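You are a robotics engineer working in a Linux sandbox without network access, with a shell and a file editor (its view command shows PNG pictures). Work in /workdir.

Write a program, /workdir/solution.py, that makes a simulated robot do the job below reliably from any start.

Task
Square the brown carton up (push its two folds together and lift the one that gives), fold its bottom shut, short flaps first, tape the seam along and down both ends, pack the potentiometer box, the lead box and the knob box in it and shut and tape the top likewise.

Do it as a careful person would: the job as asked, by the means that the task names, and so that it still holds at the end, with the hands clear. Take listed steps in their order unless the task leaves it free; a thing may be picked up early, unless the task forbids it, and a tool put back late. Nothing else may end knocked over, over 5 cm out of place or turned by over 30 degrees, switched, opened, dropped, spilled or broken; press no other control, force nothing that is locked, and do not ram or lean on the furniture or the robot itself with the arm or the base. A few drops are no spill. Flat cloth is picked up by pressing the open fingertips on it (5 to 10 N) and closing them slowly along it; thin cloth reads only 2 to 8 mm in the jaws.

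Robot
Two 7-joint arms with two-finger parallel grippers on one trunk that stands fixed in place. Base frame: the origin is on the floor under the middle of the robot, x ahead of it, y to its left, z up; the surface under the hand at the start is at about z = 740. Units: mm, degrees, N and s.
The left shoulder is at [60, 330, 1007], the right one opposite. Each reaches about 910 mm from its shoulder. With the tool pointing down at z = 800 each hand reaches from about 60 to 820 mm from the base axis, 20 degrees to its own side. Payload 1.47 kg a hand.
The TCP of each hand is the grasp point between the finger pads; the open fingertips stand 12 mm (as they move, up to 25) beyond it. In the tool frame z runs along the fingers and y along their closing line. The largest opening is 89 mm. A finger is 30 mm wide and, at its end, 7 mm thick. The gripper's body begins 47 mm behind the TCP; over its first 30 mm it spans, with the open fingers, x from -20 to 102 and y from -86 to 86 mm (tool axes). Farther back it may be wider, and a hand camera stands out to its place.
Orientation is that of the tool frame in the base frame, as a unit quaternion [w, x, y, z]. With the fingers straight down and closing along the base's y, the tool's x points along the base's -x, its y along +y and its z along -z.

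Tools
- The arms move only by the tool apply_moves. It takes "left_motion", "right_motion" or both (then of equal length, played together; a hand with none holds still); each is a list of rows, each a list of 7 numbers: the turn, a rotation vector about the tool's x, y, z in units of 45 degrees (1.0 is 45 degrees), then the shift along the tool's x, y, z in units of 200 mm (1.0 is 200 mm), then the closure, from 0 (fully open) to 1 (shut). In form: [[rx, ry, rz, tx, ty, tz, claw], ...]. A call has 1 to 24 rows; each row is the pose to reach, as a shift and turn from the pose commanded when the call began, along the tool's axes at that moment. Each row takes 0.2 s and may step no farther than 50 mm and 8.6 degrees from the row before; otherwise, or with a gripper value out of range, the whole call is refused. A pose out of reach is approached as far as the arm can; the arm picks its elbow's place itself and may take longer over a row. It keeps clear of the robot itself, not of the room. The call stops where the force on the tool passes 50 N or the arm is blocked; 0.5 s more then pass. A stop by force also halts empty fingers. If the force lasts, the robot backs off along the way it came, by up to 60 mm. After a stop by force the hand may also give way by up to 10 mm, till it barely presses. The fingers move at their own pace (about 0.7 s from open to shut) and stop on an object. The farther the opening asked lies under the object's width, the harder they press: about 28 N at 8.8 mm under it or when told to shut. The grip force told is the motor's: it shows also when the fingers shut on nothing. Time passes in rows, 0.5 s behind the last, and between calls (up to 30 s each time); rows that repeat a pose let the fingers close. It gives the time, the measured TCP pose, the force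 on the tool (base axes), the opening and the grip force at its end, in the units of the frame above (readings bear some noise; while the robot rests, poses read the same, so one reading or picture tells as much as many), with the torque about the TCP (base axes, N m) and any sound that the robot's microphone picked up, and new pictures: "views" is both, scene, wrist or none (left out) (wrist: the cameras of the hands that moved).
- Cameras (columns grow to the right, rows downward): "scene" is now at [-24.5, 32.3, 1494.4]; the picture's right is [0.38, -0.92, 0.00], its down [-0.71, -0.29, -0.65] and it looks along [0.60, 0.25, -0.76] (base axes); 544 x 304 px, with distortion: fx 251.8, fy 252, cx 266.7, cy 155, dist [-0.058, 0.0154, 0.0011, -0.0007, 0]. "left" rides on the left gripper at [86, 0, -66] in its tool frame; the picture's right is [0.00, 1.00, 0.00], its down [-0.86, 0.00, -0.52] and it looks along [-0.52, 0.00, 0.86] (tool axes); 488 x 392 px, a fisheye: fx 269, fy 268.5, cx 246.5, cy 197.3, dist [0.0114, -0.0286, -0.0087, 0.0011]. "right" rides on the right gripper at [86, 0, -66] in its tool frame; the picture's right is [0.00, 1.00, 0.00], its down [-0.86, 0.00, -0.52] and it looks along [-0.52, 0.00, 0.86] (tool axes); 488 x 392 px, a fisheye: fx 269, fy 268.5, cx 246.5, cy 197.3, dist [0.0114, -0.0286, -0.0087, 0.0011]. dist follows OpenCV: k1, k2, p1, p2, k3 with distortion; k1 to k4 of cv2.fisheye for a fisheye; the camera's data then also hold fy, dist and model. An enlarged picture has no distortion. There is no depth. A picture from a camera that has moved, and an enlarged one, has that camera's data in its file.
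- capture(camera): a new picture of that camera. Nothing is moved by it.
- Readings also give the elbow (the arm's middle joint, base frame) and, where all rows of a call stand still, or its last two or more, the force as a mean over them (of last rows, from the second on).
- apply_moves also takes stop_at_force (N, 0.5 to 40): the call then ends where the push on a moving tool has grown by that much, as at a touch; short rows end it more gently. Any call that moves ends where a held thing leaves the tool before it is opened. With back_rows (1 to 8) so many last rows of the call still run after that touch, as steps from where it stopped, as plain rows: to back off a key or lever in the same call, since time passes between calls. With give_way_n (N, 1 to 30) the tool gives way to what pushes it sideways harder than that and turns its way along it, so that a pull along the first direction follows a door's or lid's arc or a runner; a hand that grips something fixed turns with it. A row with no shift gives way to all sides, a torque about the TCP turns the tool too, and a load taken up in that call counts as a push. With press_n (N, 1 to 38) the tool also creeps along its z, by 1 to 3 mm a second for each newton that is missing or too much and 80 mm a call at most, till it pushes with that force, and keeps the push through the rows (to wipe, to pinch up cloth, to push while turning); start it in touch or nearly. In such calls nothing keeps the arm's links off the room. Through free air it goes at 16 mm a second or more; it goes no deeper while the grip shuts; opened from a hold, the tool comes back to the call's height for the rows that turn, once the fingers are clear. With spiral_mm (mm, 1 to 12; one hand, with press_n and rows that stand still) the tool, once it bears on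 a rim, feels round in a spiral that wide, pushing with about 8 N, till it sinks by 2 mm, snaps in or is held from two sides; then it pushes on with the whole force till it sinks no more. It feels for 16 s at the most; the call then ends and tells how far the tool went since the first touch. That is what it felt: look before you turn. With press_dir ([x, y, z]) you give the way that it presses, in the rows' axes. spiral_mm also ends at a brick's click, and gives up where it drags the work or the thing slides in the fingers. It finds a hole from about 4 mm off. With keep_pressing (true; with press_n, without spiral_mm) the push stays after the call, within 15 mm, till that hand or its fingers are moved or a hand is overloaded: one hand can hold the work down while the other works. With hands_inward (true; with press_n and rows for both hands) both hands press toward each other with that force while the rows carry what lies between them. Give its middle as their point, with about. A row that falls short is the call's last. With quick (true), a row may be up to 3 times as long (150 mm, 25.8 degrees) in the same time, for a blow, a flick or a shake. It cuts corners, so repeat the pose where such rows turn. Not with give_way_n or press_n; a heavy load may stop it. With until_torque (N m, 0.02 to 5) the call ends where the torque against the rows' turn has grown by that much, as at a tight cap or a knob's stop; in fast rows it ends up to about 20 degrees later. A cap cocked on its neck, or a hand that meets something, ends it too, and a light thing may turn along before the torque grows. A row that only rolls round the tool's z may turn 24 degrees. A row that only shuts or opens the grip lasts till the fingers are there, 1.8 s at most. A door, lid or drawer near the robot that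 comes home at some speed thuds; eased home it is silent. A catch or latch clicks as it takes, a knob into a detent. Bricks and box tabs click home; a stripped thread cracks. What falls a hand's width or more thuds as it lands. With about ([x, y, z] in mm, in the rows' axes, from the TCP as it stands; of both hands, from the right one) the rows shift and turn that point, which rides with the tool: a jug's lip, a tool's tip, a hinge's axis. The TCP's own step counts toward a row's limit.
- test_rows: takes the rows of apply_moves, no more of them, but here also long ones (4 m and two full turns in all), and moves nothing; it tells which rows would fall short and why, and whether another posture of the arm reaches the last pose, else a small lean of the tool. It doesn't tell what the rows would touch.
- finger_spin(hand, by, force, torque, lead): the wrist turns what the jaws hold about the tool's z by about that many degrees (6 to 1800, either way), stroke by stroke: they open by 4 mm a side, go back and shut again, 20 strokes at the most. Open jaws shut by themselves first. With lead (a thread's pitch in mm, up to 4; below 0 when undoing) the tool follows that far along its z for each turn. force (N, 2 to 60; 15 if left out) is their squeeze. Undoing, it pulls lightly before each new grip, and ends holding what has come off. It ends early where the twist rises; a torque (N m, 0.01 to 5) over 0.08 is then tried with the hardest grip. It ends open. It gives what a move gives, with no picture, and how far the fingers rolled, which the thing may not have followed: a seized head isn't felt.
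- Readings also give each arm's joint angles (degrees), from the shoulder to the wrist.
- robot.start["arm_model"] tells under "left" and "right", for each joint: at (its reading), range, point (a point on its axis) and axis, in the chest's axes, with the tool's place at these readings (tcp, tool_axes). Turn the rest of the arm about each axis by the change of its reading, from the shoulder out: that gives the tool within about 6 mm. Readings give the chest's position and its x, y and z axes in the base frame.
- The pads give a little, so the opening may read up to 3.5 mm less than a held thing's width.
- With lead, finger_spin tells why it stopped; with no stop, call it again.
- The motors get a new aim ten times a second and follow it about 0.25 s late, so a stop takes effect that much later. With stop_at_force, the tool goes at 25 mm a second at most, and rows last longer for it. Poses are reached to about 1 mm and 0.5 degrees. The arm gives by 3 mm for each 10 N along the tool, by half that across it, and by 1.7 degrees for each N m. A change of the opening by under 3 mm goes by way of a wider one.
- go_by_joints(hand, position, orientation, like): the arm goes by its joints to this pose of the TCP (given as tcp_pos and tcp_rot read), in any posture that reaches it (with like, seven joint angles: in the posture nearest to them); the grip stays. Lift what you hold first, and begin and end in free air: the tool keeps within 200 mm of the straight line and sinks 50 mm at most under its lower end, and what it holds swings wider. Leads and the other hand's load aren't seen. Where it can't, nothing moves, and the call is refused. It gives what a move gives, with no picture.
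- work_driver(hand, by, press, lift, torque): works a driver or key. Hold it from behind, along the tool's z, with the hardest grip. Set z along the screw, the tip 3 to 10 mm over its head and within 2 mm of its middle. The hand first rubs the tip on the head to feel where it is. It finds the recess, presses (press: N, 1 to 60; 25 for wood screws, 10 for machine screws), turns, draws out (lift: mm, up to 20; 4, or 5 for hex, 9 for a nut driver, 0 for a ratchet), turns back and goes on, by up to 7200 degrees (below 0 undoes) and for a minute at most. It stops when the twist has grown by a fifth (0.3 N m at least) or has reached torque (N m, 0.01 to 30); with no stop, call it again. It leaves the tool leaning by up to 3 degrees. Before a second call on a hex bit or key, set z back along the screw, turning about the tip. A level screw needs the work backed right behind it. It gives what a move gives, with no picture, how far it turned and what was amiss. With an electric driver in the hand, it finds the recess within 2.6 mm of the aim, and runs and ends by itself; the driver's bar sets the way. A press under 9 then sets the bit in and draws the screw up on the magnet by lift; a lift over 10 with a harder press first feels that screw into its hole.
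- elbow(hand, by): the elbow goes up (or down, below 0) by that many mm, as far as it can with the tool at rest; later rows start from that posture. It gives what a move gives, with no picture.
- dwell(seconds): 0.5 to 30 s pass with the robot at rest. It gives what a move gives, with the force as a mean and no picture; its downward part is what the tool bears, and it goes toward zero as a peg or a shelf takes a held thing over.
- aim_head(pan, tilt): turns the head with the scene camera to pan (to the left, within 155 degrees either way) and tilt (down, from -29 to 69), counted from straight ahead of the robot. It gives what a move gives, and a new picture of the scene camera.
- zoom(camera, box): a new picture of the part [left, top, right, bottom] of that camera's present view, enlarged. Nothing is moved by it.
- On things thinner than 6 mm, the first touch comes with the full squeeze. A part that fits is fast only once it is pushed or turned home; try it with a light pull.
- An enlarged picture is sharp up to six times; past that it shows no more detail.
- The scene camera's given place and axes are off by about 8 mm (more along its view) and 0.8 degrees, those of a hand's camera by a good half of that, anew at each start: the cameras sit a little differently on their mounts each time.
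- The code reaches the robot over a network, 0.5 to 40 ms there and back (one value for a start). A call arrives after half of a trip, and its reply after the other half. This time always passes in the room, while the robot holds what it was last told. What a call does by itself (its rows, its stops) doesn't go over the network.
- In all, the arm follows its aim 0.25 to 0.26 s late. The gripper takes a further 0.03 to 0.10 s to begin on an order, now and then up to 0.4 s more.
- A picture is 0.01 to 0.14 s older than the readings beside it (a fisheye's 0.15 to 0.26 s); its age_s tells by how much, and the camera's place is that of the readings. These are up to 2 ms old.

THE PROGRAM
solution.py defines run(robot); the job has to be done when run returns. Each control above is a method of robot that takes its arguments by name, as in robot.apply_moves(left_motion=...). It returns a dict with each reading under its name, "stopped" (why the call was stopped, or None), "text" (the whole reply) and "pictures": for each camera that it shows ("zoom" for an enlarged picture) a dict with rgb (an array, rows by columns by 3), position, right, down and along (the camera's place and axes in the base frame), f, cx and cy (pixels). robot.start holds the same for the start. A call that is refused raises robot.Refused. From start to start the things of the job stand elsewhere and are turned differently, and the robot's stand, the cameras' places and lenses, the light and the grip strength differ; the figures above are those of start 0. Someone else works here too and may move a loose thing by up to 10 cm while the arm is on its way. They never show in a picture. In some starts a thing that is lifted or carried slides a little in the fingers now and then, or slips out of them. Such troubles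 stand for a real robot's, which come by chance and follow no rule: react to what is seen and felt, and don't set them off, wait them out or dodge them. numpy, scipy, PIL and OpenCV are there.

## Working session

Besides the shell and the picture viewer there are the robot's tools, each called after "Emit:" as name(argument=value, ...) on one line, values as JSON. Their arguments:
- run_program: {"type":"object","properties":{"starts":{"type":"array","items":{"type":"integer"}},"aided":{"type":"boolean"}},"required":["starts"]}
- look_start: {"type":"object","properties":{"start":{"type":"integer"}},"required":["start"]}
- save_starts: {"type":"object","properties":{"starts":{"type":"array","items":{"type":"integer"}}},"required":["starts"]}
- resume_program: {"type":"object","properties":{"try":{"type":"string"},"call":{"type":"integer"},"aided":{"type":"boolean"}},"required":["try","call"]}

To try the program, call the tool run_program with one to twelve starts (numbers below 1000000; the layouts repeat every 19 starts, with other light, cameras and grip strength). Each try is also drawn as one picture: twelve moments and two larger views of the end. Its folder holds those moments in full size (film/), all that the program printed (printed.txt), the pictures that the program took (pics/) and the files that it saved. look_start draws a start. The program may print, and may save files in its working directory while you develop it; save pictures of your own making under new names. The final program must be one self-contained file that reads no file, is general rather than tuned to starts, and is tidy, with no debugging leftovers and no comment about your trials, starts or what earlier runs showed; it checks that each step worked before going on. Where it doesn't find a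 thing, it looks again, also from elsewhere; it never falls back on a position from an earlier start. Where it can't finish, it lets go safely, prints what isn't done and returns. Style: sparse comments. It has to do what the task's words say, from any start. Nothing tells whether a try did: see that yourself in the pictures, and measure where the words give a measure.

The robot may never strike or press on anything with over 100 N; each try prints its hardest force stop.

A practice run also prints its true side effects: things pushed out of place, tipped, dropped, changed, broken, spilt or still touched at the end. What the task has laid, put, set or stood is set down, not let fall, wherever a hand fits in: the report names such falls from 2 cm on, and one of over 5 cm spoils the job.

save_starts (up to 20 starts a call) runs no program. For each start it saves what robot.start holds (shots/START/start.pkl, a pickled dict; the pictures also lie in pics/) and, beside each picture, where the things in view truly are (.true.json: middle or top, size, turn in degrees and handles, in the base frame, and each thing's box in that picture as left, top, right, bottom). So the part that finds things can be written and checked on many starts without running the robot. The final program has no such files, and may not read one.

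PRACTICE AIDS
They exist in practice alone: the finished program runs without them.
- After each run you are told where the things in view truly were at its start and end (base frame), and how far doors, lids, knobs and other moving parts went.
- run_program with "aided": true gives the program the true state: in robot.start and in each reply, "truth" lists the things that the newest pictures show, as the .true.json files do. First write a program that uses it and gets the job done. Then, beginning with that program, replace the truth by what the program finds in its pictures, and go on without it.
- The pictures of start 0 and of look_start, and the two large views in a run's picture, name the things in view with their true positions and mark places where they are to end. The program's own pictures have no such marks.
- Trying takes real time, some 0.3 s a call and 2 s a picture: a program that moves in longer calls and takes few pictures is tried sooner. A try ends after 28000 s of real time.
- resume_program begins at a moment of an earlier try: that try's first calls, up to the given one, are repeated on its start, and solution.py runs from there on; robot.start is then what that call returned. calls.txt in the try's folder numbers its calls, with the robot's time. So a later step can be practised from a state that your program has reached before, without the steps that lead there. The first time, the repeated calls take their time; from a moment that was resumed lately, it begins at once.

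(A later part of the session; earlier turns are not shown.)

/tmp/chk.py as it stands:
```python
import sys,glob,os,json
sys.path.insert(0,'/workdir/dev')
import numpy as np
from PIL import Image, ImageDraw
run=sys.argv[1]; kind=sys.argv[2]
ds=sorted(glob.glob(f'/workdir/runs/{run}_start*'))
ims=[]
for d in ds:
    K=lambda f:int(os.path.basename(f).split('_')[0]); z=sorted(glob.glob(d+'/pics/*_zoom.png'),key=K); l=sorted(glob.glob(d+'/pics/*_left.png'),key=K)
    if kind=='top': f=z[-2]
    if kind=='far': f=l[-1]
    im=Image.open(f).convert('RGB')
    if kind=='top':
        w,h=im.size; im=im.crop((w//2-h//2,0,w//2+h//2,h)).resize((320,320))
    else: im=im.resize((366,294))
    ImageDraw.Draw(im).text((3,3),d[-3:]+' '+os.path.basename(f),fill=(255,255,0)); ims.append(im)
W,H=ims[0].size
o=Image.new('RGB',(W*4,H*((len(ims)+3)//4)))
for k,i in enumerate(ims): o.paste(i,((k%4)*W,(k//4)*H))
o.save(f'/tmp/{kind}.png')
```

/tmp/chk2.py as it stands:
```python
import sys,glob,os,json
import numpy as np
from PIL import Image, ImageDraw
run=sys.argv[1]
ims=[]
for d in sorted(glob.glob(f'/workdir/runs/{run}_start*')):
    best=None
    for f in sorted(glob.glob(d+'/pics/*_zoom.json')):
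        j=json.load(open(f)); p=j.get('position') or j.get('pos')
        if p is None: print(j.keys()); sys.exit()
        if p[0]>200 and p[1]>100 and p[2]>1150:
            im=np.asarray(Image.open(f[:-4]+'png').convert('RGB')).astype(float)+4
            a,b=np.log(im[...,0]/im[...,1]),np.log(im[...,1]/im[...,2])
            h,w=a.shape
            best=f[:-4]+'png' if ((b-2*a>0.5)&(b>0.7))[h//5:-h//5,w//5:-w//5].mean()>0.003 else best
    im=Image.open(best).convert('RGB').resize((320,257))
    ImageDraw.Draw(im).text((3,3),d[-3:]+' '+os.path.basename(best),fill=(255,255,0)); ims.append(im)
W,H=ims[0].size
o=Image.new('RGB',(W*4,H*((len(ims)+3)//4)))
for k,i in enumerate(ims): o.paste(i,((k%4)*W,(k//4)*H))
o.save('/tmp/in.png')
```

Emit:
run_program(starts=[458,459,460,461,462,463,464,465,466,467,468,469])

```text
start 458: the program ran to its end; ended at 855 s after 473 calls; force stops 0; side effects: none; picture: runs/095_start458/film.png
truly, at the start (base frame, mm): brown carton middle [488.0, 153.0, 742.0], turned -86.0 degrees; potentiometer box middle [382.0, 337.0, 760.0], turned 104.0 degrees; brown carton inside top [444.0, 150.0, 818.0], turned -86.0 degrees; lead box middle [595.0, 304.0, 760.0], turned -1.0 degrees; knob box middle [603.0, 405.0, 760.0], turned 16.0 degrees; brown carton back wall middle [498.0, 4.0, 751.0], turned to 178.0 degrees (shut 90.0, open 0.0); brown carton back bottom flap middle [409.0, -2.0, 751.0], turned to 0.0 degrees (shut 90.0, open 0.0); brown carton back top flap middle [587.0, 9.0, 751.0], turned to 0.0 degrees (shut 90.0, open 0.0); brown carton front bottom flap middle [400.0, 147.0, 742.0], turned to 0.0 degrees (shut 90.0, open 0.0); brown carton left wall middle [486.0, 188.0, 748.0], turned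 to 2.0 degrees (shut 90.0, open 0.0); brown carton left bottom flap middle [401.0, 183.0, 748.0], turned to 0.0 degrees (shut 90.0, open 0.0); brown carton front top flap middle [577.0, 159.0, 742.0], turned to 0.0 degrees (shut 90.0, open 0.0); brown carton left top flap middle [571.0, 194.0, 748.0], turned to 0.0 degrees (shut 90.0, open 0.0); red tape gun middle [497.0, -274.0, 769.0], turned 10.0 degrees; carton leaflet middle [847.0, 62.0, 873.0], turned -90.0 degrees
truly, at the end (base frame, mm): brown carton middle [519.0, -36.0, 792.0], turned -179.0 degrees; brown carton back top flap middle [511.0, 79.0, 843.0], turned to 90.0 degrees (shut 90.0, open 0.0); brown carton right top flap middle [441.0, 41.0, 839.0], turned to 89.7 degrees (shut 90.0, open 0.0)
truly, parts that move: brown carton back wall turns from 90 (shut) to 0 (open) degrees: 178 at the start, 45 to 178 on the way, 92.6 at the end; brown carton back bottom flap turns from 90 (shut) to 0 (open) degrees: 0 at the start, 0 to 90.6 on the way, 90 at the end; brown carton back top flap turns from 90 (shut) to 0 (open) degrees: 0 at the start, -72.1 to 90 on the way, 90 at the end; brown carton front bottom flap turns from 90 (shut) to 0 (open) degrees: 0 at the start, 0 to 90.4 on the way, 90 at the end; brown carton left wall turns from 90 (shut) to 0 (open) degrees: 2 at the start, 2 to 135 on the way, 87.4 at the end; brown carton left bottom flap turns from 90 (shut) to 0 (open) degrees: 0 at the start, 0 to 161.7 on the way, 89.7 at the end; brown carton front top flap turns from 90 (shut) to 0 (open) degrees: 0 at the start, -71.6 to 90 on the way, 90 at the end; brown carton left top flap turns from 90 (shut) to 0 (open) degrees: 0 at the start, -0.3 to 106.3 on the way, 89.7 at the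 end
The carton is packed and taped.

start 459: the program ran to its end; ended at 900 s after 497 calls; force stops 0; side effects: none; picture: runs/095_start459/film.png
truly, at the start (base frame, mm): brown carton middle [418.0, 37.0, 742.0], turned -90.0 degrees; potentiometer box middle [280.0, 212.0, 760.0], turned 80.0 degrees; brown carton inside top [373.0, 37.0, 818.0], turned -90.0 degrees; lead box middle [473.0, 255.0, 760.0], turned 47.0 degrees; knob box middle [639.0, 287.0, 760.0], turned -114.0 degrees; brown carton back wall middle [418.0, -112.0, 751.0], turned to 178.0 degrees (shut 90.0, open 0.0); brown carton back top flap middle [507.0, -113.0, 751.0], turned to 0.0 degrees (shut 90.0, open 0.0); brown carton back bottom flap middle [329.0, -112.0, 751.0], turned to 0.0 degrees (shut 90.0, open 0.0); brown carton front top flap middle [507.0, 37.0, 742.0], turned to 0.0 degrees (shut 90.0, open 0.0); brown carton left wall middle [418.0, 73.0, 748.0], turned to 2.0 degrees (shut 90.0, open 0.0); brown carton left top flap middle [503.0, 73.0, 748.0], turned to 0.0 degrees (shut 90.0, open 0.0); brown carton front bottom flap middle [329.0, 37.0, 742.0], turned to 0.0 degrees (shut 90.0, open 0.0); brown carton left bottom flap middle [333.0, 73.0, 748.0], turned to 0.0 degrees (shut 90.0, open 0.0); red tape gun middle [447.0, -374.0, 769.0], turned 10.0 degrees; carton leaflet middle [797.0, -38.0, 873.0], turned -90.0 degrees
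truly, at the end (base frame, mm): brown carton middle [518.0, -37.0, 792.0], turned -179.0 degrees; brown carton back top flap middle [509.0, 78.0, 843.0], turned to 90.0 degrees (shut 90.0, open 0.0); brown carton right top flap middle [440.0, 40.0, 839.0], turned to 89.7 degrees (shut 90.0, open 0.0)
truly, parts that move: brown carton back wall turns from 90 (shut) to 0 (open) degrees: 178 at the start, 45 to 178 on the way, 92.6 at the end; brown carton back top flap turns from 90 (shut) to 0 (open) degrees: 0 at the start, -71.6 to 90 on the way, 90 at the end; brown carton back bottom flap turns from 90 (shut) to 0 (open) degrees: 0 at the start, 0 to 90.1 on the way, 89.9 at the end; brown carton front top flap turns from 90 (shut) to 0 (open) degrees: 0 at the start, -71.9 to 90 on the way, 90 at the end; brown carton left wall turns from 90 (shut) to 0 (open) degrees: 2 at the start, 2 to 135 on the way, 87.4 at the end; brown carton left top flap turns from 90 (shut) to 0 (open) degrees: 0 at the start, -0.6 to 106.1 on the way, 89.7 at the end; brown carton front bottom flap turns from 90 (shut) to 0 (open) degrees: 0 at the start, 0 to 90 on the way, 90 at the end; brown carton left bottom flap turns from 90 (shut) to 0 (open) degrees: 0 at the start, 0 to 162.4 on the way, 89.7 at the end
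Trouble: a move was stopped: stopped in row 10 (right hand): the held thing left the tool; the commanded pose is now the measured one
The carton is packed and taped.

start 460: the program ran to its end; ended at 865 s after 471 calls; force stops 0; side effects: none; picture: runs/095_start460/film.png
truly, at the start (base frame, mm): brown carton middle [427.0, 153.0, 742.0], turned -94.0 degrees; potentiometer box middle [356.0, 445.0, 760.0], turned -150.0 degrees; brown carton inside top [382.0, 156.0, 818.0], turned -94.0 degrees; lead box middle [499.0, 401.0, 760.0], turned 47.0 degrees; knob box middle [619.0, 473.0, 760.0], turned -107.0 degrees; brown carton back top flap middle [504.0, -3.0, 751.0], turned to 0.0 degrees (shut 90.0, open 0.0); brown carton back wall middle [415.0, 3.0, 751.0], turned to 178.0 degrees (shut 90.0, open 0.0); brown carton back bottom flap middle [327.0, 10.0, 751.0], turned to 0.0 degrees (shut 90.0, open 0.0); brown carton front top flap middle [515.0, 146.0, 742.0], turned to 0.0 degrees (shut 90.0, open 0.0); brown carton left top flap middle [514.0, 181.0, 748.0], turned to 0.0 degrees (shut 90.0, open 0.0); brown carton left wall middle [430.0, 188.0, 748.0], turned to 2.0 degrees (shut 90.0, open 0.0); red tape gun middle [509.0, -178.0, 769.0], turned -2.0 degrees; brown carton front bottom flap middle [338.0, 160.0, 742.0], turned to 0.0 degrees (shut 90.0, open 0.0); brown carton left bottom flap middle [345.0, 194.0, 748.0], turned to 0.0 degrees (shut 90.0, open 0.0); carton leaflet middle [817.0, -50.0, 873.0], turned -98.0 degrees
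truly, at the end (base frame, mm): brown carton middle [519.0, -40.0, 792.0], turned -179.0 degrees; brown carton back top flap middle [509.0, 75.0, 843.0], turned to 89.9 degrees (shut 90.0, open 0.0); brown carton right top flap middle [440.0, 36.0, 839.0], turned to 89.7 degrees (shut 90.0, open 0.0)
truly, parts that move: brown carton back top flap turns from 90 (shut) to 0 (open) degrees: 0 at the start, -71.5 to 90 on the way, 89.9 at the end; brown carton back wall turns from 90 (shut) to 0 (open) degrees: 178 at the start, 45 to 178 on the way, 92.5 at the end; brown carton back bottom flap turns from 90 (shut) to 0 (open) degrees: 0 at the start, 0 to 90.6 on the way, 90 at the end; brown carton front top flap turns from 90 (shut) to 0 (open) degrees: 0 at the start, -69.3 to 90 on the way, 90 at the end; brown carton left top flap turns from 90 (shut) to 0 (open) degrees: 0 at the start, 0 to 101.6 on the way, 89.7 at the end; brown carton left wall turns from 90 (shut) to 0 (open) degrees: 2 at the start, 2 to 135 on the way, 87.5 at the end; brown carton front bottom flap turns from 90 (shut) to 0 (open) degrees: 0 at the start, 0 to 90.4 on the way, 90 at the end; brown carton left bottom flap turns from 90 (shut) to 0 (open) degrees: 0 at the start, 0 to 160.9 on the way, 89.7 at the end
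The carton is packed and taped.

start 461: the program ran to its end; ended at 899 s after 506 calls; force stops 0; side effects: none; picture: runs/095_start461/film.png
truly, at the start (base frame, mm): brown carton middle [556.0, 39.0, 742.0], turned -108.0 degrees; potentiometer box middle [399.0, 385.0, 760.0], turned -99.0 degrees; brown carton inside top [513.0, 53.0, 818.0], turned -108.0 degrees; lead box middle [393.0, 209.0, 760.0], turned 16.0 degrees; knob box middle [561.0, 241.0, 760.0], turned -44.0 degrees; brown carton back wall middle [508.0, -103.0, 751.0], turned to 178.0 degrees (shut 90.0, open 0.0); brown carton back bottom flap middle [424.0, -75.0, 751.0], turned to 0.0 degrees (shut 90.0, open 0.0); brown carton back top flap middle [593.0, -131.0, 751.0], turned to 0.0 degrees (shut 90.0, open 0.0); brown carton front bottom flap middle [471.0, 67.0, 742.0], turned to 0.0 degrees (shut 90.0, open 0.0); brown carton left wall middle [567.0, 72.0, 748.0], turned to 2.0 degrees (shut 90.0, open 0.0); brown carton left bottom flap middle [486.0, 99.0, 748.0], turned to 0.0 degrees (shut 90.0, open 0.0); brown carton front top flap middle [640.0, 11.0, 742.0], turned to 0.0 degrees (shut 90.0, open 0.0); brown carton left top flap middle [647.0, 45.0, 748.0], turned to 0.0 degrees (shut 90.0, open 0.0); carton leaflet middle [841.0, -24.0, 873.0], turned -85.0 degrees; red tape gun middle [487.0, -413.0, 769.0], turned 10.0 degrees
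truly, at the end (base frame, mm): brown carton middle [515.0, -40.0, 792.0], turned -180.0 degrees; brown carton back top flap middle [508.0, 75.0, 843.0], turned to 89.9 degrees (shut 90.0, open 0.0); brown carton right top flap middle [438.0, 38.0, 839.0], turned to 89.7 degrees (shut 90.0, open 0.0)
truly, parts that move: brown carton back wall turns from 90 (shut) to 0 (open) degrees: 178 at the start, 45 to 178 on the way, 92.6 at the end; brown carton back bottom flap turns from 90 (shut) to 0 (open) degrees: 0 at the start, 0 to 90.5 on the way, 90 at the end; brown carton back top flap turns from 90 (shut) to 0 (open) degrees: 0 at the start, -72.1 to 90 on the way, 89.9 at the end; brown carton front bottom flap turns from 90 (shut) to 0 (open) degrees: 0 at the start, 0 to 90.4 on the way, 90 at the end; brown carton left wall turns from 90 (shut) to 0 (open) degrees: 2 at the start, 2 to 135 on the way, 87.4 at the end; brown carton left bottom flap turns from 90 (shut) to 0 (open) degrees: 0 at the start, 0 to 158.2 on the way, 89.7 at the end; brown carton front top flap turns from 90 (shut) to 0 (open) degrees: 0 at the start, -72.5 to 90 on the way, 90 at the end; brown carton left top flap turns from 90 (shut) to 0 (open) degrees: 0 at the start, 0 to 105.2 on the way, 89.7 at the end
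The carton is packed and taped.

start 462: the program ran to its end; ended at 871 s after 477 calls; force stops 0; side effects: none; picture: runs/095_start462/film.png
truly, at the start (base frame, mm): brown carton middle [475.0, 9.0, 742.0], turned -77.0 degrees; potentiometer box middle [450.0, 393.0, 760.0], turned 82.0 degrees; brown carton inside top [432.0, -1.0, 818.0], turned -77.0 degrees; lead box middle [447.0, 210.0, 760.0], turned 81.0 degrees; knob box middle [641.0, 286.0, 760.0], turned 20.0 degrees; brown carton back wall middle [510.0, -136.0, 751.0], turned to 178.0 degrees (shut 90.0, open 0.0); brown carton back bottom flap middle [424.0, -157.0, 751.0], turned to 0.0 degrees (shut 90.0, open 0.0); brown carton front bottom flap middle [389.0, -11.0, 742.0], turned to 0.0 degrees (shut 90.0, open 0.0); brown carton left wall middle [467.0, 43.0, 748.0], turned to 2.0 degrees (shut 90.0, open 0.0); brown carton left bottom flap middle [384.0, 24.0, 748.0], turned to 0.0 degrees (shut 90.0, open 0.0); brown carton back top flap middle [596.0, -116.0, 751.0], turned to 0.0 degrees (shut 90.0, open 0.0); brown carton front top flap middle [562.0, 30.0, 742.0], turned to 0.0 degrees (shut 90.0, open 0.0); brown carton left top flap middle [550.0, 63.0, 748.0], turned to 0.0 degrees (shut 90.0, open 0.0); red tape gun middle [465.0, -403.0, 769.0], turned 16.0 degrees
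truly, at the end (base frame, mm): brown carton middle [520.0, -42.0, 792.0], turned -179.0 degrees; brown carton back top flap middle [512.0, 73.0, 843.0], turned to 89.6 degrees (shut 90.0, open 0.0); brown carton right top flap middle [442.0, 35.0, 839.0], turned to 89.7 degrees (shut 90.0, open 0.0)
truly, parts that move: brown carton back wall turns from 90 (shut) to 0 (open) degrees: 178 at the start, 45 to 178 on the way, 92.6 at the end; brown carton back bottom flap turns from 90 (shut) to 0 (open) degrees: 0 at the start, 0 to 90.5 on the way, 90 at the end; brown carton front bottom flap turns from 90 (shut) to 0 (open) degrees: 0 at the start, 0 to 90.4 on the way, 90 at the end; brown carton left wall turns from 90 (shut) to 0 (open) degrees: 2 at the start, 2 to 135 on the way, 87.4 at the end; brown carton left bottom flap turns from 90 (shut) to 0 (open) degrees: 0 at the start, 0 to 158.8 on the way, 89.7 at the end; brown carton back top flap turns from 90 (shut) to 0 (open) degrees: 0 at the start, -70.5 to 89.6 on the way, 89.6 at the end; brown carton front top flap turns from 90 (shut) to 0 (open) degrees: 0 at the start, -71.3 to 89.8 on the way, 89.8 at the end; brown carton left top flap turns from 90 (shut) to 0 (open) degrees: 0 at the start, -0.9 to 105.9 on the way, 89.7 at the end
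The carton is packed and taped.

start 463: the program ran to its end; ended at 858 s after 465 calls; force stops 0; side effects: none; picture: runs/095_start463/film.png
truly, at the start (base frame, mm): brown carton middle [387.0, 84.0, 742.0], turned -53.0 degrees; potentiometer box middle [322.0, 373.0, 760.0], turned 35.0 degrees; brown carton inside top [352.0, 57.0, 818.0], turned -53.0 degrees; lead box middle [499.0, 290.0, 760.0], turned 115.0 degrees; knob box middle [621.0, 297.0, 760.0], turned -51.0 degrees; brown carton left wall middle [366.0, 112.0, 748.0], turned to 2.0 degrees (shut 90.0, open 0.0); brown carton left bottom flap middle [299.0, 61.0, 748.0], turned to 0.0 degrees (shut 90.0, open 0.0); brown carton front bottom flap middle [317.0, 30.0, 742.0], turned to 0.0 degrees (shut 90.0, open 0.0); brown carton back wall middle [478.0, -35.0, 751.0], turned to 178.0 degrees (shut 90.0, open 0.0); brown carton back bottom flap middle [408.0, -89.0, 751.0], turned to 0.0 degrees (shut 90.0, open 0.0); brown carton left top flap middle [434.0, 164.0, 748.0], turned to 0.0 degrees (shut 90.0, open 0.0); brown carton front top flap middle [458.0, 138.0, 742.0], turned to 0.0 degrees (shut 90.0, open 0.0); brown carton back top flap middle [549.0, 19.0, 751.0], turned to 0.0 degrees (shut 90.0, open 0.0); carton leaflet middle [762.0, -34.0, 873.0], turned -106.0 degrees
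truly, at the end (base frame, mm): brown carton middle [495.0, -28.0, 792.0], turned -179.0 degrees; brown carton back top flap middle [486.0, 88.0, 843.0], turned to 89.9 degrees (shut 90.0, open 0.0); brown carton right top flap middle [417.0, 49.0, 839.0], turned to 89.7 degrees (shut 90.0, open 0.0)
truly, parts that move: brown carton left wall turns from 90 (shut) to 0 (open) degrees: 2 at the start, 2 to 135 on the way, 87.4 at the end; brown carton left bottom flap turns from 90 (shut) to 0 (open) degrees: 0 at the start, 0 to 160.9 on the way, 89.7 at the end; brown carton front bottom flap turns from 90 (shut) to 0 (open) degrees: 0 at the start, 0 to 90.4 on the way, 90 at the end; brown carton back wall turns from 90 (shut) to 0 (open) degrees: 178 at the start, 45 to 178 on the way, 92.6 at the end; brown carton back bottom flap turns from 90 (shut) to 0 (open) degrees: 0 at the start, 0 to 90.6 on the way, 90 at the end; brown carton left top flap turns from 90 (shut) to 0 (open) degrees: 0 at the start, -1.1 to 105.2 on the way, 89.7 at the end; brown carton front top flap turns from 90 (shut) to 0 (open) degrees: 0 at the start, -71.3 to 90 on the way, 90 at the end; brown carton back top flap turns from 90 (shut) to 0 (open) degrees: 0 at the start, -74.3 to 89.9 on the way, 89.9 at the end
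The carton is packed and taped.

start 464: the program ran to its end; ended at 865 s after 468 calls; force stops 0; side effects: none; picture: runs/095_start464/film.png
truly, at the start (base frame, mm): brown carton middle [392.0, 52.0, 742.0], turned -72.0 degrees; potentiometer box middle [388.0, 383.0, 760.0], turned 42.0 degrees; brown carton inside top [349.0, 38.0, 818.0], turned -72.0 degrees; lead box middle [534.0, 306.0, 760.0], turned -93.0 degrees; knob box middle [662.0, 289.0, 760.0], turned -143.0 degrees; brown carton left wall middle [381.0, 85.0, 748.0], turned to 2.0 degrees (shut 90.0, open 0.0); brown carton left bottom flap middle [300.0, 59.0, 748.0], turned to 0.0 degrees (shut 90.0, open 0.0); brown carton front bottom flap middle [307.0, 25.0, 742.0], turned to 0.0 degrees (shut 90.0, open 0.0); brown carton left top flap middle [462.0, 111.0, 748.0], turned to 0.0 degrees (shut 90.0, open 0.0); brown carton back wall middle [437.0, -91.0, 751.0], turned to 178.0 degrees (shut 90.0, open 0.0); brown carton front top flap middle [476.0, 79.0, 742.0], turned to 0.0 degrees (shut 90.0, open 0.0); brown carton back bottom flap middle [353.0, -118.0, 751.0], turned to 0.0 degrees (shut 90.0, open 0.0); brown carton back top flap middle [522.0, -63.0, 751.0], turned to 0.0 degrees (shut 90.0, open 0.0)
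truly, at the end (base frame, mm): brown carton middle [518.0, -35.0, 792.0], turned -180.0 degrees; brown carton back top flap middle [511.0, 80.0, 843.0], turned to 89.5 degrees (shut 90.0, open 0.0); brown carton right top flap middle [441.0, 43.0, 839.0], turned to 89.7 degrees (shut 90.0, open 0.0)
truly, parts that move: brown carton left wall turns from 90 (shut) to 0 (open) degrees: 2 at the start, 2 to 135 on the way, 87.4 at the end; brown carton left bottom flap turns from 90 (shut) to 0 (open) degrees: 0 at the start, 0 to 160.5 on the way, 89.7 at the end; brown carton front bottom flap turns from 90 (shut) to 0 (open) degrees: 0 at the start, 0 to 90.4 on the way, 90 at the end; brown carton left top flap turns from 90 (shut) to 0 (open) degrees: 0 at the start, 0 to 105.7 on the way, 89.7 at the end; brown carton back wall turns from 90 (shut) to 0 (open) degrees: 178 at the start, 45 to 178 on the way, 92.6 at the end; brown carton front top flap turns from 90 (shut) to 0 (open) degrees: 0 at the start, -71.4 to 89.6 on the way, 89.6 at the end; brown carton back bottom flap turns from 90 (shut) to 0 (open) degrees: 0 at the start, 0 to 90.5 on the way, 90 at the end; brown carton back top flap turns from 90 (shut) to 0 (open) degrees: 0 at the start, -70.3 to 89.5 on the way, 89.5 at the end
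The carton is packed and taped.

start 465: the program ran to its end; ended at 1060 s after 580 calls; force stops 0; side effects: none; picture: runs/095_start465/film.png
truly, at the start (base frame, mm): brown carton middle [593.0, 0.0, 742.0], turned -87.0 degrees; potentiometer box middle [491.0, 197.0, 760.0], turned -95.0 degrees; brown carton inside top [548.0, -2.0, 818.0], turned -87.0 degrees; lead box middle [598.0, 328.0, 760.0], turned -76.0 degrees; knob box middle [718.0, 244.0, 760.0], turned -130.0 degrees; brown carton back bottom flap middle [511.0, -154.0, 751.0], turned to 0.0 degrees (shut 90.0, open 0.0); brown carton front bottom flap middle [504.0, -4.0, 742.0], turned to 0.0 degrees (shut 90.0, open 0.0); brown carton left bottom flap middle [506.0, 31.0, 748.0], turned to 0.0 degrees (shut 90.0, open 0.0); brown carton back wall middle [600.0, -150.0, 751.0], turned to 178.0 degrees (shut 90.0, open 0.0); brown carton left wall middle [591.0, 35.0, 748.0], turned to 2.0 degrees (shut 90.0, open 0.0); brown carton back top flap middle [688.0, -146.0, 751.0], turned to 0.0 degrees (shut 90.0, open 0.0); brown carton front top flap middle [682.0, 4.0, 742.0], turned to 0.0 degrees (shut 90.0, open 0.0); red tape gun middle [591.0, -337.0, 769.0], turned 24.0 degrees; brown carton left top flap middle [676.0, 39.0, 748.0], turned to 0.0 degrees (shut 90.0, open 0.0)
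truly, at the end (base frame, mm): brown carton middle [526.0, -44.0, 792.0], turned -180.0 degrees; brown carton back top flap middle [519.0, 71.0, 843.0], turned to 89.9 degrees (shut 90.0, open 0.0); brown carton right top flap middle [449.0, 34.0, 839.0], turned to 89.7 degrees (shut 90.0, open 0.0)
truly, parts that move: brown carton back bottom flap turns from 90 (shut) to 0 (open) degrees: 0 at the start, 0 to 90.6 on the way, 90 at the end; brown carton front bottom flap turns from 90 (shut) to 0 (open) degrees: 0 at the start, 0 to 90.4 on the way, 90 at the end; brown carton left bottom flap turns from 90 (shut) to 0 (open) degrees: 0 at the start, 0 to 159.7 on the way, 89.7 at the end; brown carton back wall turns from 90 (shut) to 0 (open) degrees: 178 at the start, 45 to 178 on the way, 92.6 at the end; brown carton left wall turns from 90 (shut) to 0 (open) degrees: 2 at the start, 2 to 135 on the way, 87.4 at the end; brown carton back top flap turns from 90 (shut) to 0 (open) degrees: 0 at the start, -74.2 to 90 on the way, 89.9 at the end; brown carton front top flap turns from 90 (shut) to 0 (open) degrees: 0 at the start, -72.2 to 90 on the way, 90 at the end; brown carton left top flap turns from 90 (shut) to 0 (open) degrees: 0 at the start, 0 to 105.4 on the way, 89.7 at the end
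Trouble: a move was stopped: stopped in row 17 (left hand): the force on the tool changed by as much as was asked; the commanded pose now lies on the row's line, as far along as the tool got
Trouble: a move was stopped: stopped in row 9 (right hand): the held thing left the tool; the commanded pose is now the measured one
Trouble: a move was stopped: stopped in row 7 (right hand): the held thing left the tool; the commanded pose is now the measured one
The carton is packed and taped.

start 466: the program ran to its end; ended at 896 s after 505 calls; force stops 0; side effects: none; picture: runs/095_start466/film.png
truly, at the start (base frame, mm): brown carton middle [618.0, 37.0, 742.0], turned -90.0 degrees; potentiometer box middle [498.0, 227.0, 760.0], turned -33.0 degrees; brown carton inside top [573.0, 37.0, 818.0], turned -90.0 degrees; lead box middle [629.0, 357.0, 760.0], turned -179.0 degrees; knob box middle [728.0, 223.0, 760.0], turned -123.0 degrees; brown carton back bottom flap middle [529.0, -113.0, 751.0], turned to 0.0 degrees (shut 90.0, open 0.0); brown carton back wall middle [618.0, -113.0, 751.0], turned to 178.0 degrees (shut 90.0, open 0.0); brown carton front bottom flap middle [529.0, 37.0, 742.0], turned to 0.0 degrees (shut 90.0, open 0.0); brown carton left bottom flap middle [533.0, 73.0, 748.0], turned to 0.0 degrees (shut 90.0, open 0.0); brown carton left wall middle [618.0, 72.0, 748.0], turned to 2.0 degrees (shut 90.0, open 0.0); brown carton back top flap middle [707.0, -113.0, 751.0], turned to 0.0 degrees (shut 90.0, open 0.0); brown carton front top flap middle [707.0, 37.0, 742.0], turned to 0.0 degrees (shut 90.0, open 0.0); brown carton left top flap middle [703.0, 72.0, 748.0], turned to 0.0 degrees (shut 90.0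, open 0.0); red tape gun middle [647.0, -374.0, 769.0], turned 10.0 degrees
truly, at the end (base frame, mm): brown carton middle [530.0, -42.0, 792.0], turned -179.0 degrees; brown carton back top flap middle [522.0, 73.0, 843.0], turned to 89.9 degrees (shut 90.0, open 0.0); brown carton right top flap middle [452.0, 35.0, 839.0], turned to 89.7 degrees (shut 90.0, open 0.0)
truly, parts that move: brown carton back bottom flap turns from 90 (shut) to 0 (open) degrees: 0 at the start, 0 to 90.2 on the way, 90 at the end; brown carton back wall turns from 90 (shut) to 0 (open) degrees: 178 at the start, 45 to 178 on the way, 92.5 at the end; brown carton front bottom flap turns from 90 (shut) to 0 (open) degrees: 0 at the start, 0 to 90.4 on the way, 90 at the end; brown carton left bottom flap turns from 90 (shut) to 0 (open) degrees: 0 at the start, 0 to 160.1 on the way, 89.7 at the end; brown carton left wall turns from 90 (shut) to 0 (open) degrees: 2 at the start, 2 to 135 on the way, 87.5 at the end; brown carton back top flap turns from 90 (shut) to 0 (open) degrees: 0 at the start, -71.1 to 89.9 on the way, 89.9 at the end; brown carton front top flap turns from 90 (shut) to 0 (open) degrees: 0 at the start, -70.9 to 90 on the way, 90 at the end; brown carton left top flap turns from 90 (shut) to 0 (open) degrees: 0 at the start, -0.3 to 106.1 on the way, 89.7 at the end
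Trouble: the tape gun has swung in the fingers
The carton is packed and taped.

start 467: the program ran to its end; ended at 860 s after 480 calls; force stops 0; side effects: none; picture: runs/095_start467/film.png
truly, at the start (base frame, mm): potentiometer box middle [377.0, 365.0, 760.0], turned 142.0 degrees; brown carton inside top [468.0, 68.0, 818.0], turned -120.0 degrees; lead box middle [531.0, 295.0, 760.0], turned -89.0 degrees; knob box middle [639.0, 256.0, 760.0], turned 141.0 degrees; brown carton back bottom flap middle [354.0, -40.0, 751.0], turned to 0.0 degrees (shut 90.0, open 0.0); brown carton back wall middle [431.0, -84.0, 751.0], turned to 178.0 degrees (shut 90.0, open 0.0); brown carton back top flap middle [508.0, -129.0, 751.0], turned to 0.0 degrees (shut 90.0, open 0.0); brown carton front bottom flap middle [430.0, 90.0, 742.0], turned to 0.0 degrees (shut 90.0, open 0.0); brown carton left bottom flap middle [451.0, 118.0, 748.0], turned to 0.0 degrees (shut 90.0, open 0.0); brown carton left wall middle [524.0, 76.0, 748.0], turned to 2.0 degrees (shut 90.0, open 0.0); brown carton front top flap middle [583.0, 0.0, 742.0], turned to 0.0 degrees (shut 90.0, open 0.0); brown carton left top flap middle [597.0, 33.0, 748.0], turned to 0.0 degrees (shut 90.0, open 0.0)
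truly, at the end (base frame, mm): brown carton middle [517.0, -35.0, 792.0], turned -180.0 degrees; brown carton back top flap middle [510.0, 80.0, 844.0], turned to 89.1 degrees (shut 90.0, open 0.0); brown carton right top flap middle [440.0, 43.0, 839.0], turned to 89.7 degrees (shut 90.0, open 0.0)
truly, parts that move: brown carton back bottom flap turns from 90 (shut) to 0 (open) degrees: 0 at the start, 0 to 90.6 on the way, 90 at the end; brown carton back wall turns from 90 (shut) to 0 (open) degrees: 178 at the start, 45 to 178 on the way, 92.6 at the end; brown carton back top flap turns from 90 (shut) to 0 (open) degrees: 0 at the start, -72.7 to 89.1 on the way, 89.1 at the end; brown carton front bottom flap turns from 90 (shut) to 0 (open) degrees: 0 at the start, 0 to 90.4 on the way, 90 at the end; brown carton left bottom flap turns from 90 (shut) to 0 (open) degrees: 0 at the start, 0 to 160.4 on the way, 89.7 at the end; brown carton left wall turns from 90 (shut) to 0 (open) degrees: 2 at the start, 2 to 135 on the way, 87.4 at the end; brown carton front top flap turns from 90 (shut) to 0 (open) degrees: 0 at the start, -75.1 to 89.3 on the way, 89.3 at the end; brown carton left top flap turns from 90 (shut) to 0 (open) degrees: 0 at the start, -0.2 to 106.3 on the way, 89.7 at the end
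The carton is packed and taped.

start 468: the program ran to its end; ended at 862 s after 470 calls; force stops 0; side effects: none; picture: runs/095_start468/film.png
truly, at the start (base frame, mm): brown carton middle [571.0, 145.0, 742.0], turned -91.0 degrees; potentiometer box middle [525.0, 340.0, 760.0], turned -23.0 degrees; brown carton inside top [526.0, 146.0, 818.0], turned -91.0 degrees; lead box middle [640.0, 471.0, 760.0], turned -4.0 degrees; knob box middle [768.0, 385.0, 760.0], turned -93.0 degrees; brown carton back bottom flap middle [480.0, -3.0, 751.0], turned to 0.0 degrees (shut 90.0, open 0.0); brown carton back wall middle [569.0, -5.0, 751.0], turned to 178.0 degrees (shut 90.0, open 0.0); brown carton front bottom flap middle [482.0, 147.0, 742.0], turned to 0.0 degrees (shut 90.0, open 0.0); brown carton back top flap middle [657.0, -6.0, 751.0], turned to 0.0 degrees (shut 90.0, open 0.0); brown carton left bottom flap middle [487.0, 182.0, 748.0], turned to 0.0 degrees (shut 90.0, open 0.0); brown carton left wall middle [571.0, 180.0, 748.0], turned to 2.0 degrees (shut 90.0, open 0.0); red tape gun middle [537.0, -297.0, 769.0], turned 36.0 degrees; brown carton front top flap middle [660.0, 144.0, 742.0], turned to 0.0 degrees (shut 90.0, open 0.0); brown carton left top flap middle [656.0, 179.0, 748.0], turned to 0.0 degrees (shut 90.0, open 0.0); carton leaflet middle [878.0, 49.0, 873.0], turned -97.0 degrees
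truly, at the end (base frame, mm): brown carton middle [518.0, -38.0, 792.0], turned 179.0 degrees; brown carton back top flap middle [512.0, 78.0, 843.0], turned to 90.0 degrees (shut 90.0, open 0.0); brown carton right top flap middle [441.0, 41.0, 839.0], turned to 89.7 degrees (shut 90.0, open 0.0)
truly, parts that move: brown carton back bottom flap turns from 90 (shut) to 0 (open) degrees: 0 at the start, 0 to 90.6 on the way, 90 at the end; brown carton back wall turns from 90 (shut) to 0 (open) degrees: 178 at the start, 45 to 178 on the way, 92.6 at the end; brown carton front bottom flap turns from 90 (shut) to 0 (open) degrees: 0 at the start, 0 to 90.4 on the way, 90 at the end; brown carton back top flap turns from 90 (shut) to 0 (open) degrees: 0 at the start, -72.8 to 90 on the way, 90 at the end; brown carton left bottom flap turns from 90 (shut) to 0 (open) degrees: 0 at the start, 0 to 159.7 on the way, 89.7 at the end; brown carton left wall turns from 90 (shut) to 0 (open) degrees: 2 at the start, 2 to 135 on the way, 87.4 at the end; brown carton front top flap turns from 90 (shut) to 0 (open) degrees: 0 at the start, -70.9 to 90 on the way, 90 at the end; brown carton left top flap turns from 90 (shut) to 0 (open) degrees: 0 at the start, 0 to 102.8 on the way, 89.7 at the end
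The carton is packed and taped.

start 469: the program ran to its end; ended at 869 s after 473 calls; force stops 0; side effects: none; picture: runs/095_start469/film.png
truly, at the start (base frame, mm): potentiometer box middle [292.0, 242.0, 760.0], turned 92.0 degrees; brown carton inside top [488.0, 79.0, 818.0], turned -126.0 degrees; lead box middle [411.0, 292.0, 760.0], turned 129.0 degrees; knob box middle [561.0, 295.0, 760.0], turned 147.0 degrees; brown carton back bottom flap middle [365.0, -18.0, 751.0], turned to 0.0 degrees (shut 90.0, open 0.0); brown carton back wall middle [437.0, -69.0, 751.0], turned to 178.0 degrees (shut 90.0, open 0.0); brown carton right bottom flap middle [347.0, -49.0, 744.0], turned to -0.0 degrees (shut 90.0, open 0.0); brown carton back top flap middle [509.0, -121.0, 751.0], turned to 0.0 degrees (shut 90.0, open 0.0); brown carton front bottom flap middle [452.0, 104.0, 742.0], turned to 0.0 degrees (shut 90.0, open 0.0); brown carton left bottom flap middle [475.0, 131.0, 748.0], turned to 0.0 degrees (shut 90.0, open 0.0); brown carton left wall middle [544.0, 81.0, 748.0], turned to 2.0 degrees (shut 90.0, open 0.0); brown carton front top flap middle [596.0, 1.0, 742.0], turned to 0.0 degrees (shut 90.0, open 0.0); brown carton left top flap middle [614.0, 32.0, 748.0], turned to 0.0 degrees (shut 90.0, open 0.0)
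truly, at the end (base frame, mm): brown carton middle [521.0, -35.0, 792.0], turned -180.0 degrees; brown carton back top flap middle [514.0, 80.0, 843.0], turned to 89.9 degrees (shut 90.0, open 0.0); brown carton right top flap middle [444.0, 43.0, 839.0], turned to 89.7 degrees (shut 90.0, open 0.0)
truly, parts that move: brown carton back bottom flap turns from 90 (shut) to 0 (open) degrees: 0 at the start, 0 to 90.6 on the way, 90 at the end; brown carton back wall turns from 90 (shut) to 0 (open) degrees: 178 at the start, 45 to 178 on the way, 92.6 at the end; brown carton right bottom flap turns from 90 (shut) to 0 (open) degrees: -0 at the start, -0 to 172 on the way, 89.7 at the end; brown carton back top flap turns from 90 (shut) to 0 (open) degrees: 0 at the start, -70.8 to 89.9 on the way, 89.9 at the end; brown carton front bottom flap turns from 90 (shut) to 0 (open) degrees: 0 at the start, 0 to 90.4 on the way, 90 at the end; brown carton left bottom flap turns from 90 (shut) to 0 (open) degrees: 0 at the start, 0 to 160.8 on the way, 89.7 at the end; brown carton left wall turns from 90 (shut) to 0 (open) degrees: 2 at the start, 2 to 135 on the way, 87.4 at the end; brown carton front top flap turns from 90 (shut) to 0 (open) degrees: 0 at the start, -68.9 to 90 on the way, 90 at the end
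The carton is packed and taped.
```

```bash
cd /workdir; cmp solution.py solution_095.py && echo same
python3 /tmp/chk.py 095 top; python3 /tmp/chk.py 095 far; python3 /tmp/chk2.py 095; python3 /tmp/chk3.py 095 | tee /tmp/far095.txt
python3 - <<'E'
import re,ast
d={int(l[:3]):ast.literal_eval(l[4:])[0] for l in open('/tmp/far095.txt')}
s=open('/tmp/leg.py').read()
a=s.index("pics={"); b=s.index("top=")
open('/tmp/leg3.py','w').write(s[:a]+"pics={'095':%r}\n"%d+s[b:])
E
python3 /tmp/leg3.py; ls -la /tmp/top.png /tmp/far.png /tmp/in.png /tmp/bot095.png
```

```text
same
458 [226, 488]
459 [228, 514]
460 [223, 488]
461 [223, 521]
462 [221, 493]
463 [218, 477]
464 [224, 483]
465 [287, 600]
466 [228, 521]
467 [229, 497]
468 [222, 484]
469 [221, 489]
top 919.0
458 226 edge x 623.3 far leg mm 57
459 228 edge x 624.7 far leg mm 60
460 223 edge x 623.1 far leg mm 56
461 223 edge x 625.5 far leg mm 60
462 221 edge x 619.7 far leg mm 60
463 218 edge x 601.9 far leg mm 56
464 224 edge x 625.5 far leg mm 60
465 287 edge x 631.7 far leg mm 57
466 228 edge x 631.5 far leg mm 54
467 229 edge x 630.7 far leg mm 56
468 222 edge x 632.0 far leg mm 55
469 221 edge x 636.1 far leg mm 54
-rw-r--r-- 1 agent agent 1361136 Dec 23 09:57 /tmp/bot095.png
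-rw-r--r-- 1 agent agent 1513610 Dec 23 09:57 /tmp/far.png
-rw-r--r-- 1 agent agent 1104662 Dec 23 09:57 /tmp/in.png
-rw-r--r-- 1 agent agent 1292781 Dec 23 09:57 /tmp/top.png
```

View /tmp/top.png

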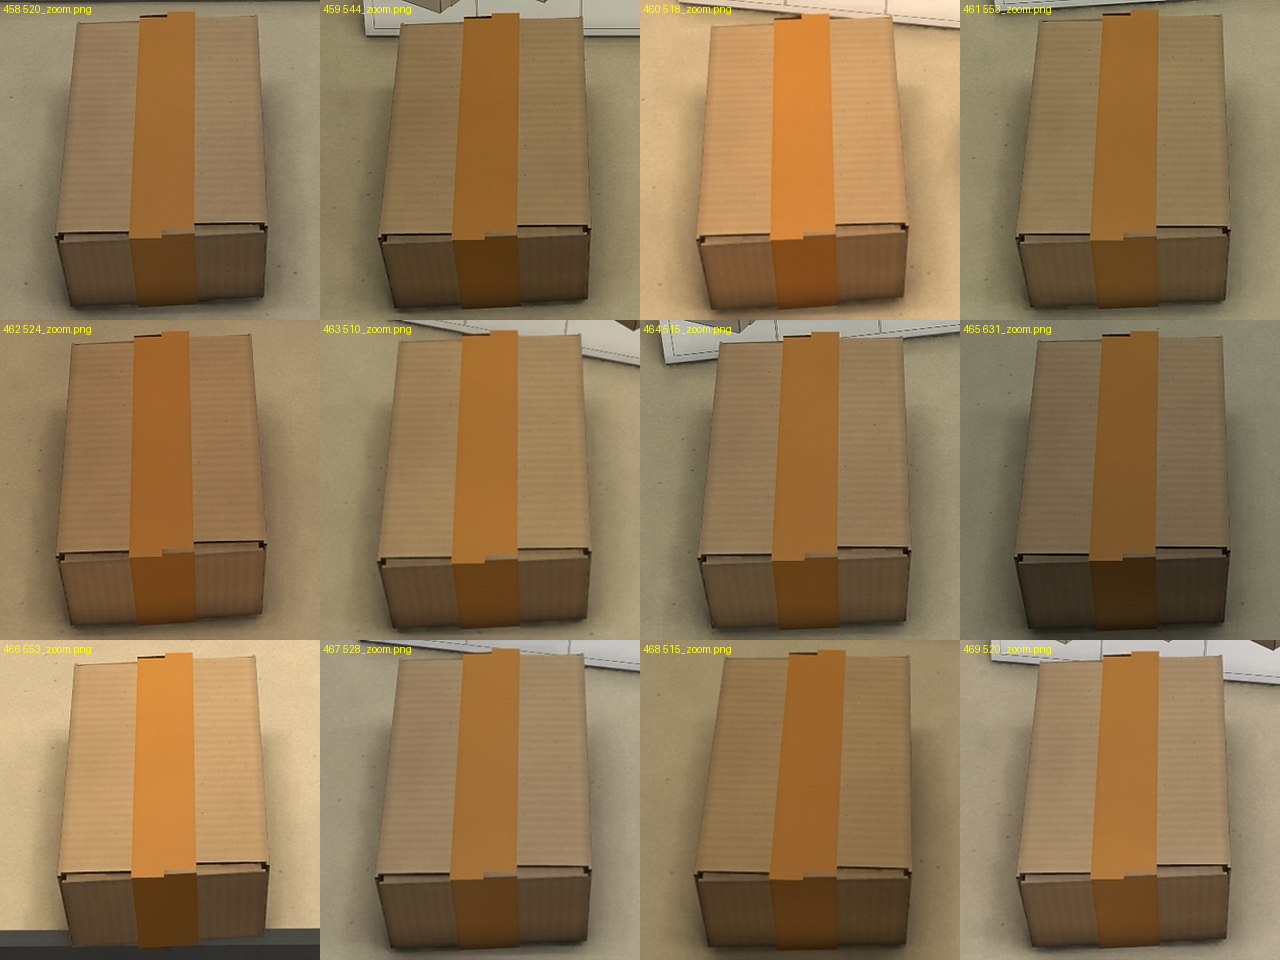

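View /tmp/far.png

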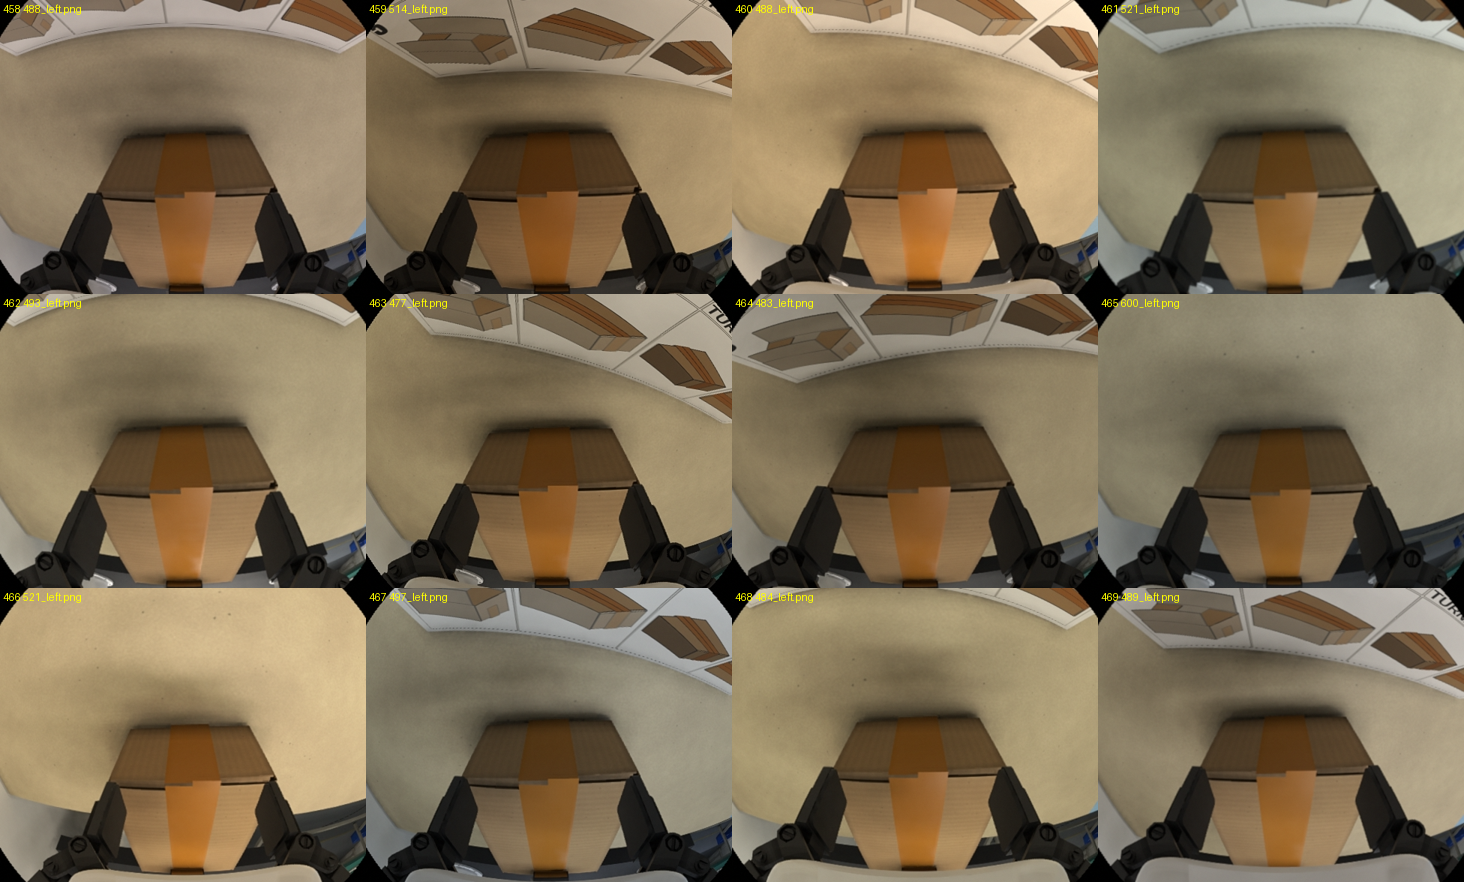

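View /tmp/in.png

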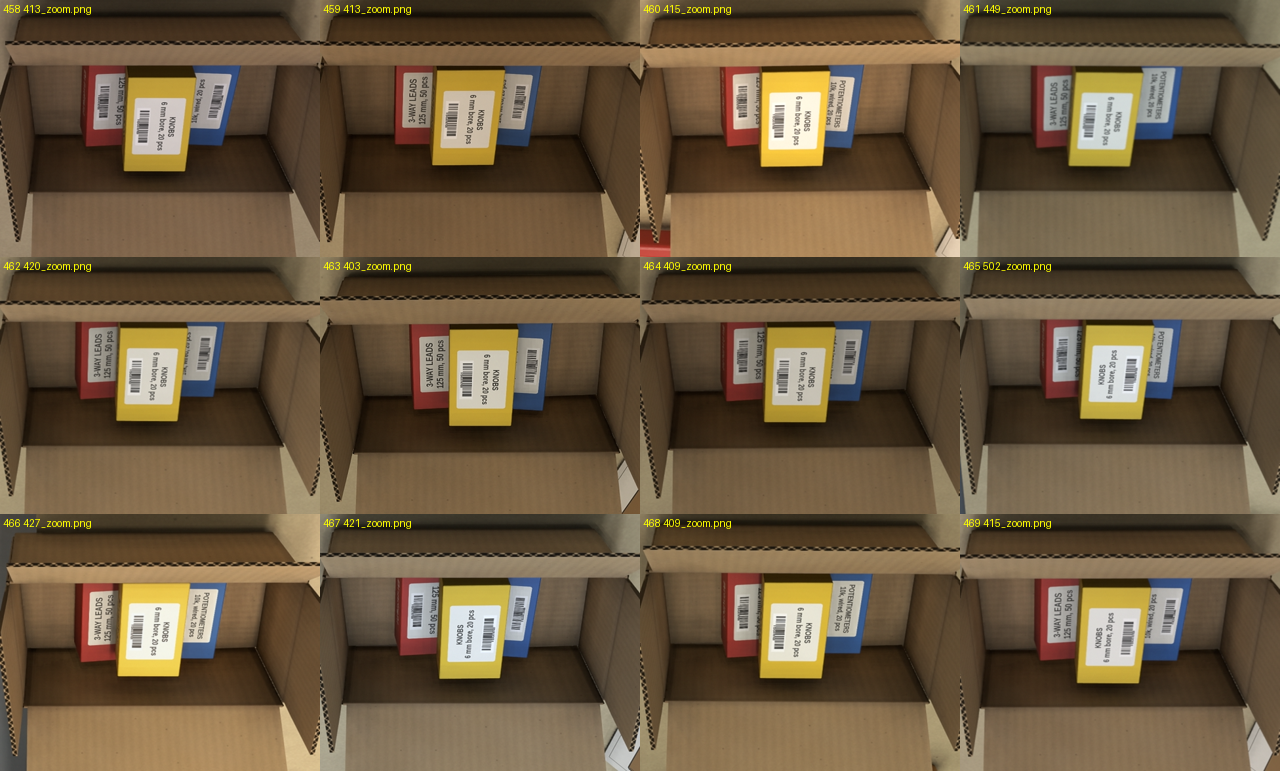

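View /tmp/bot095.png

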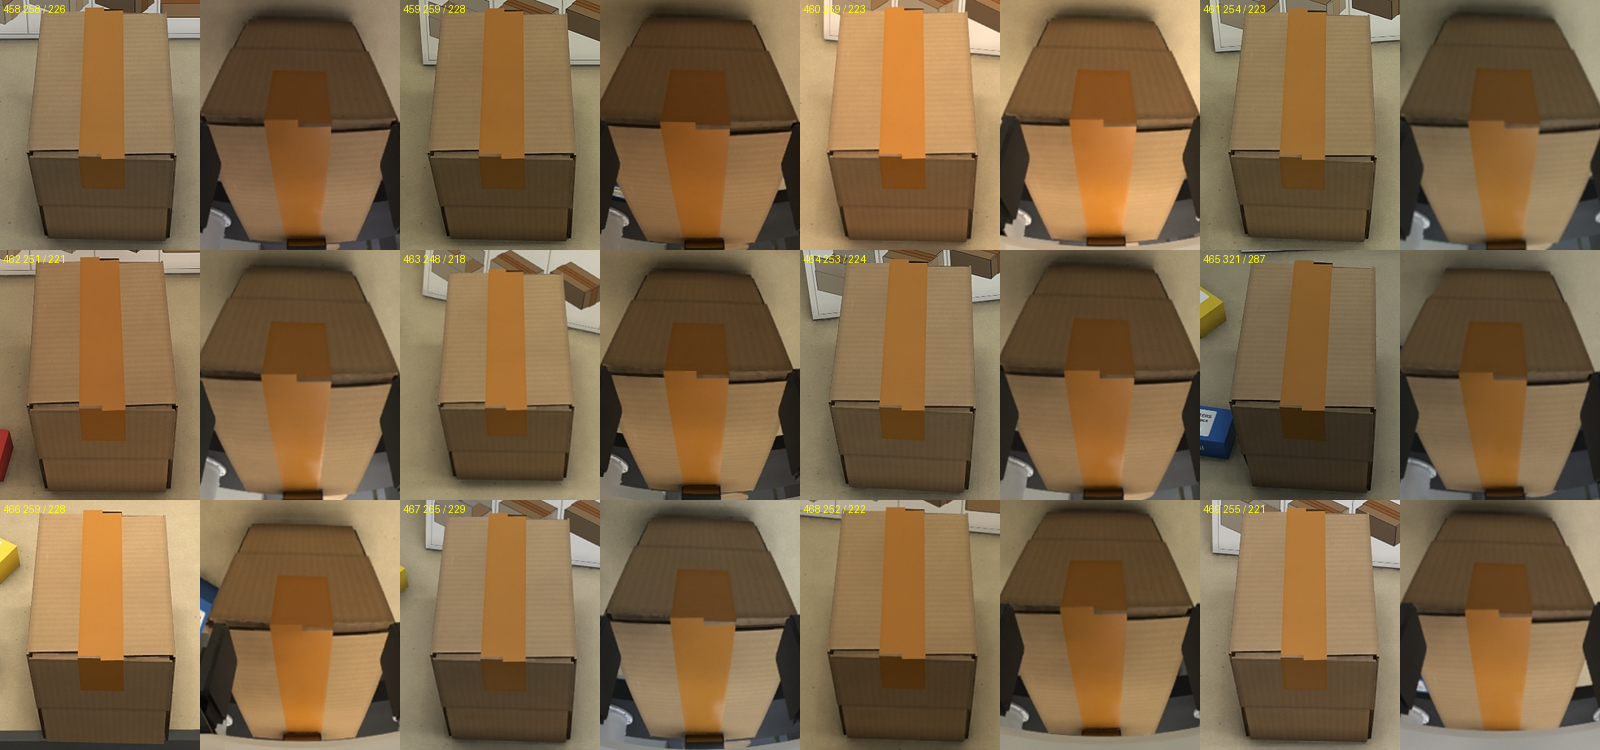

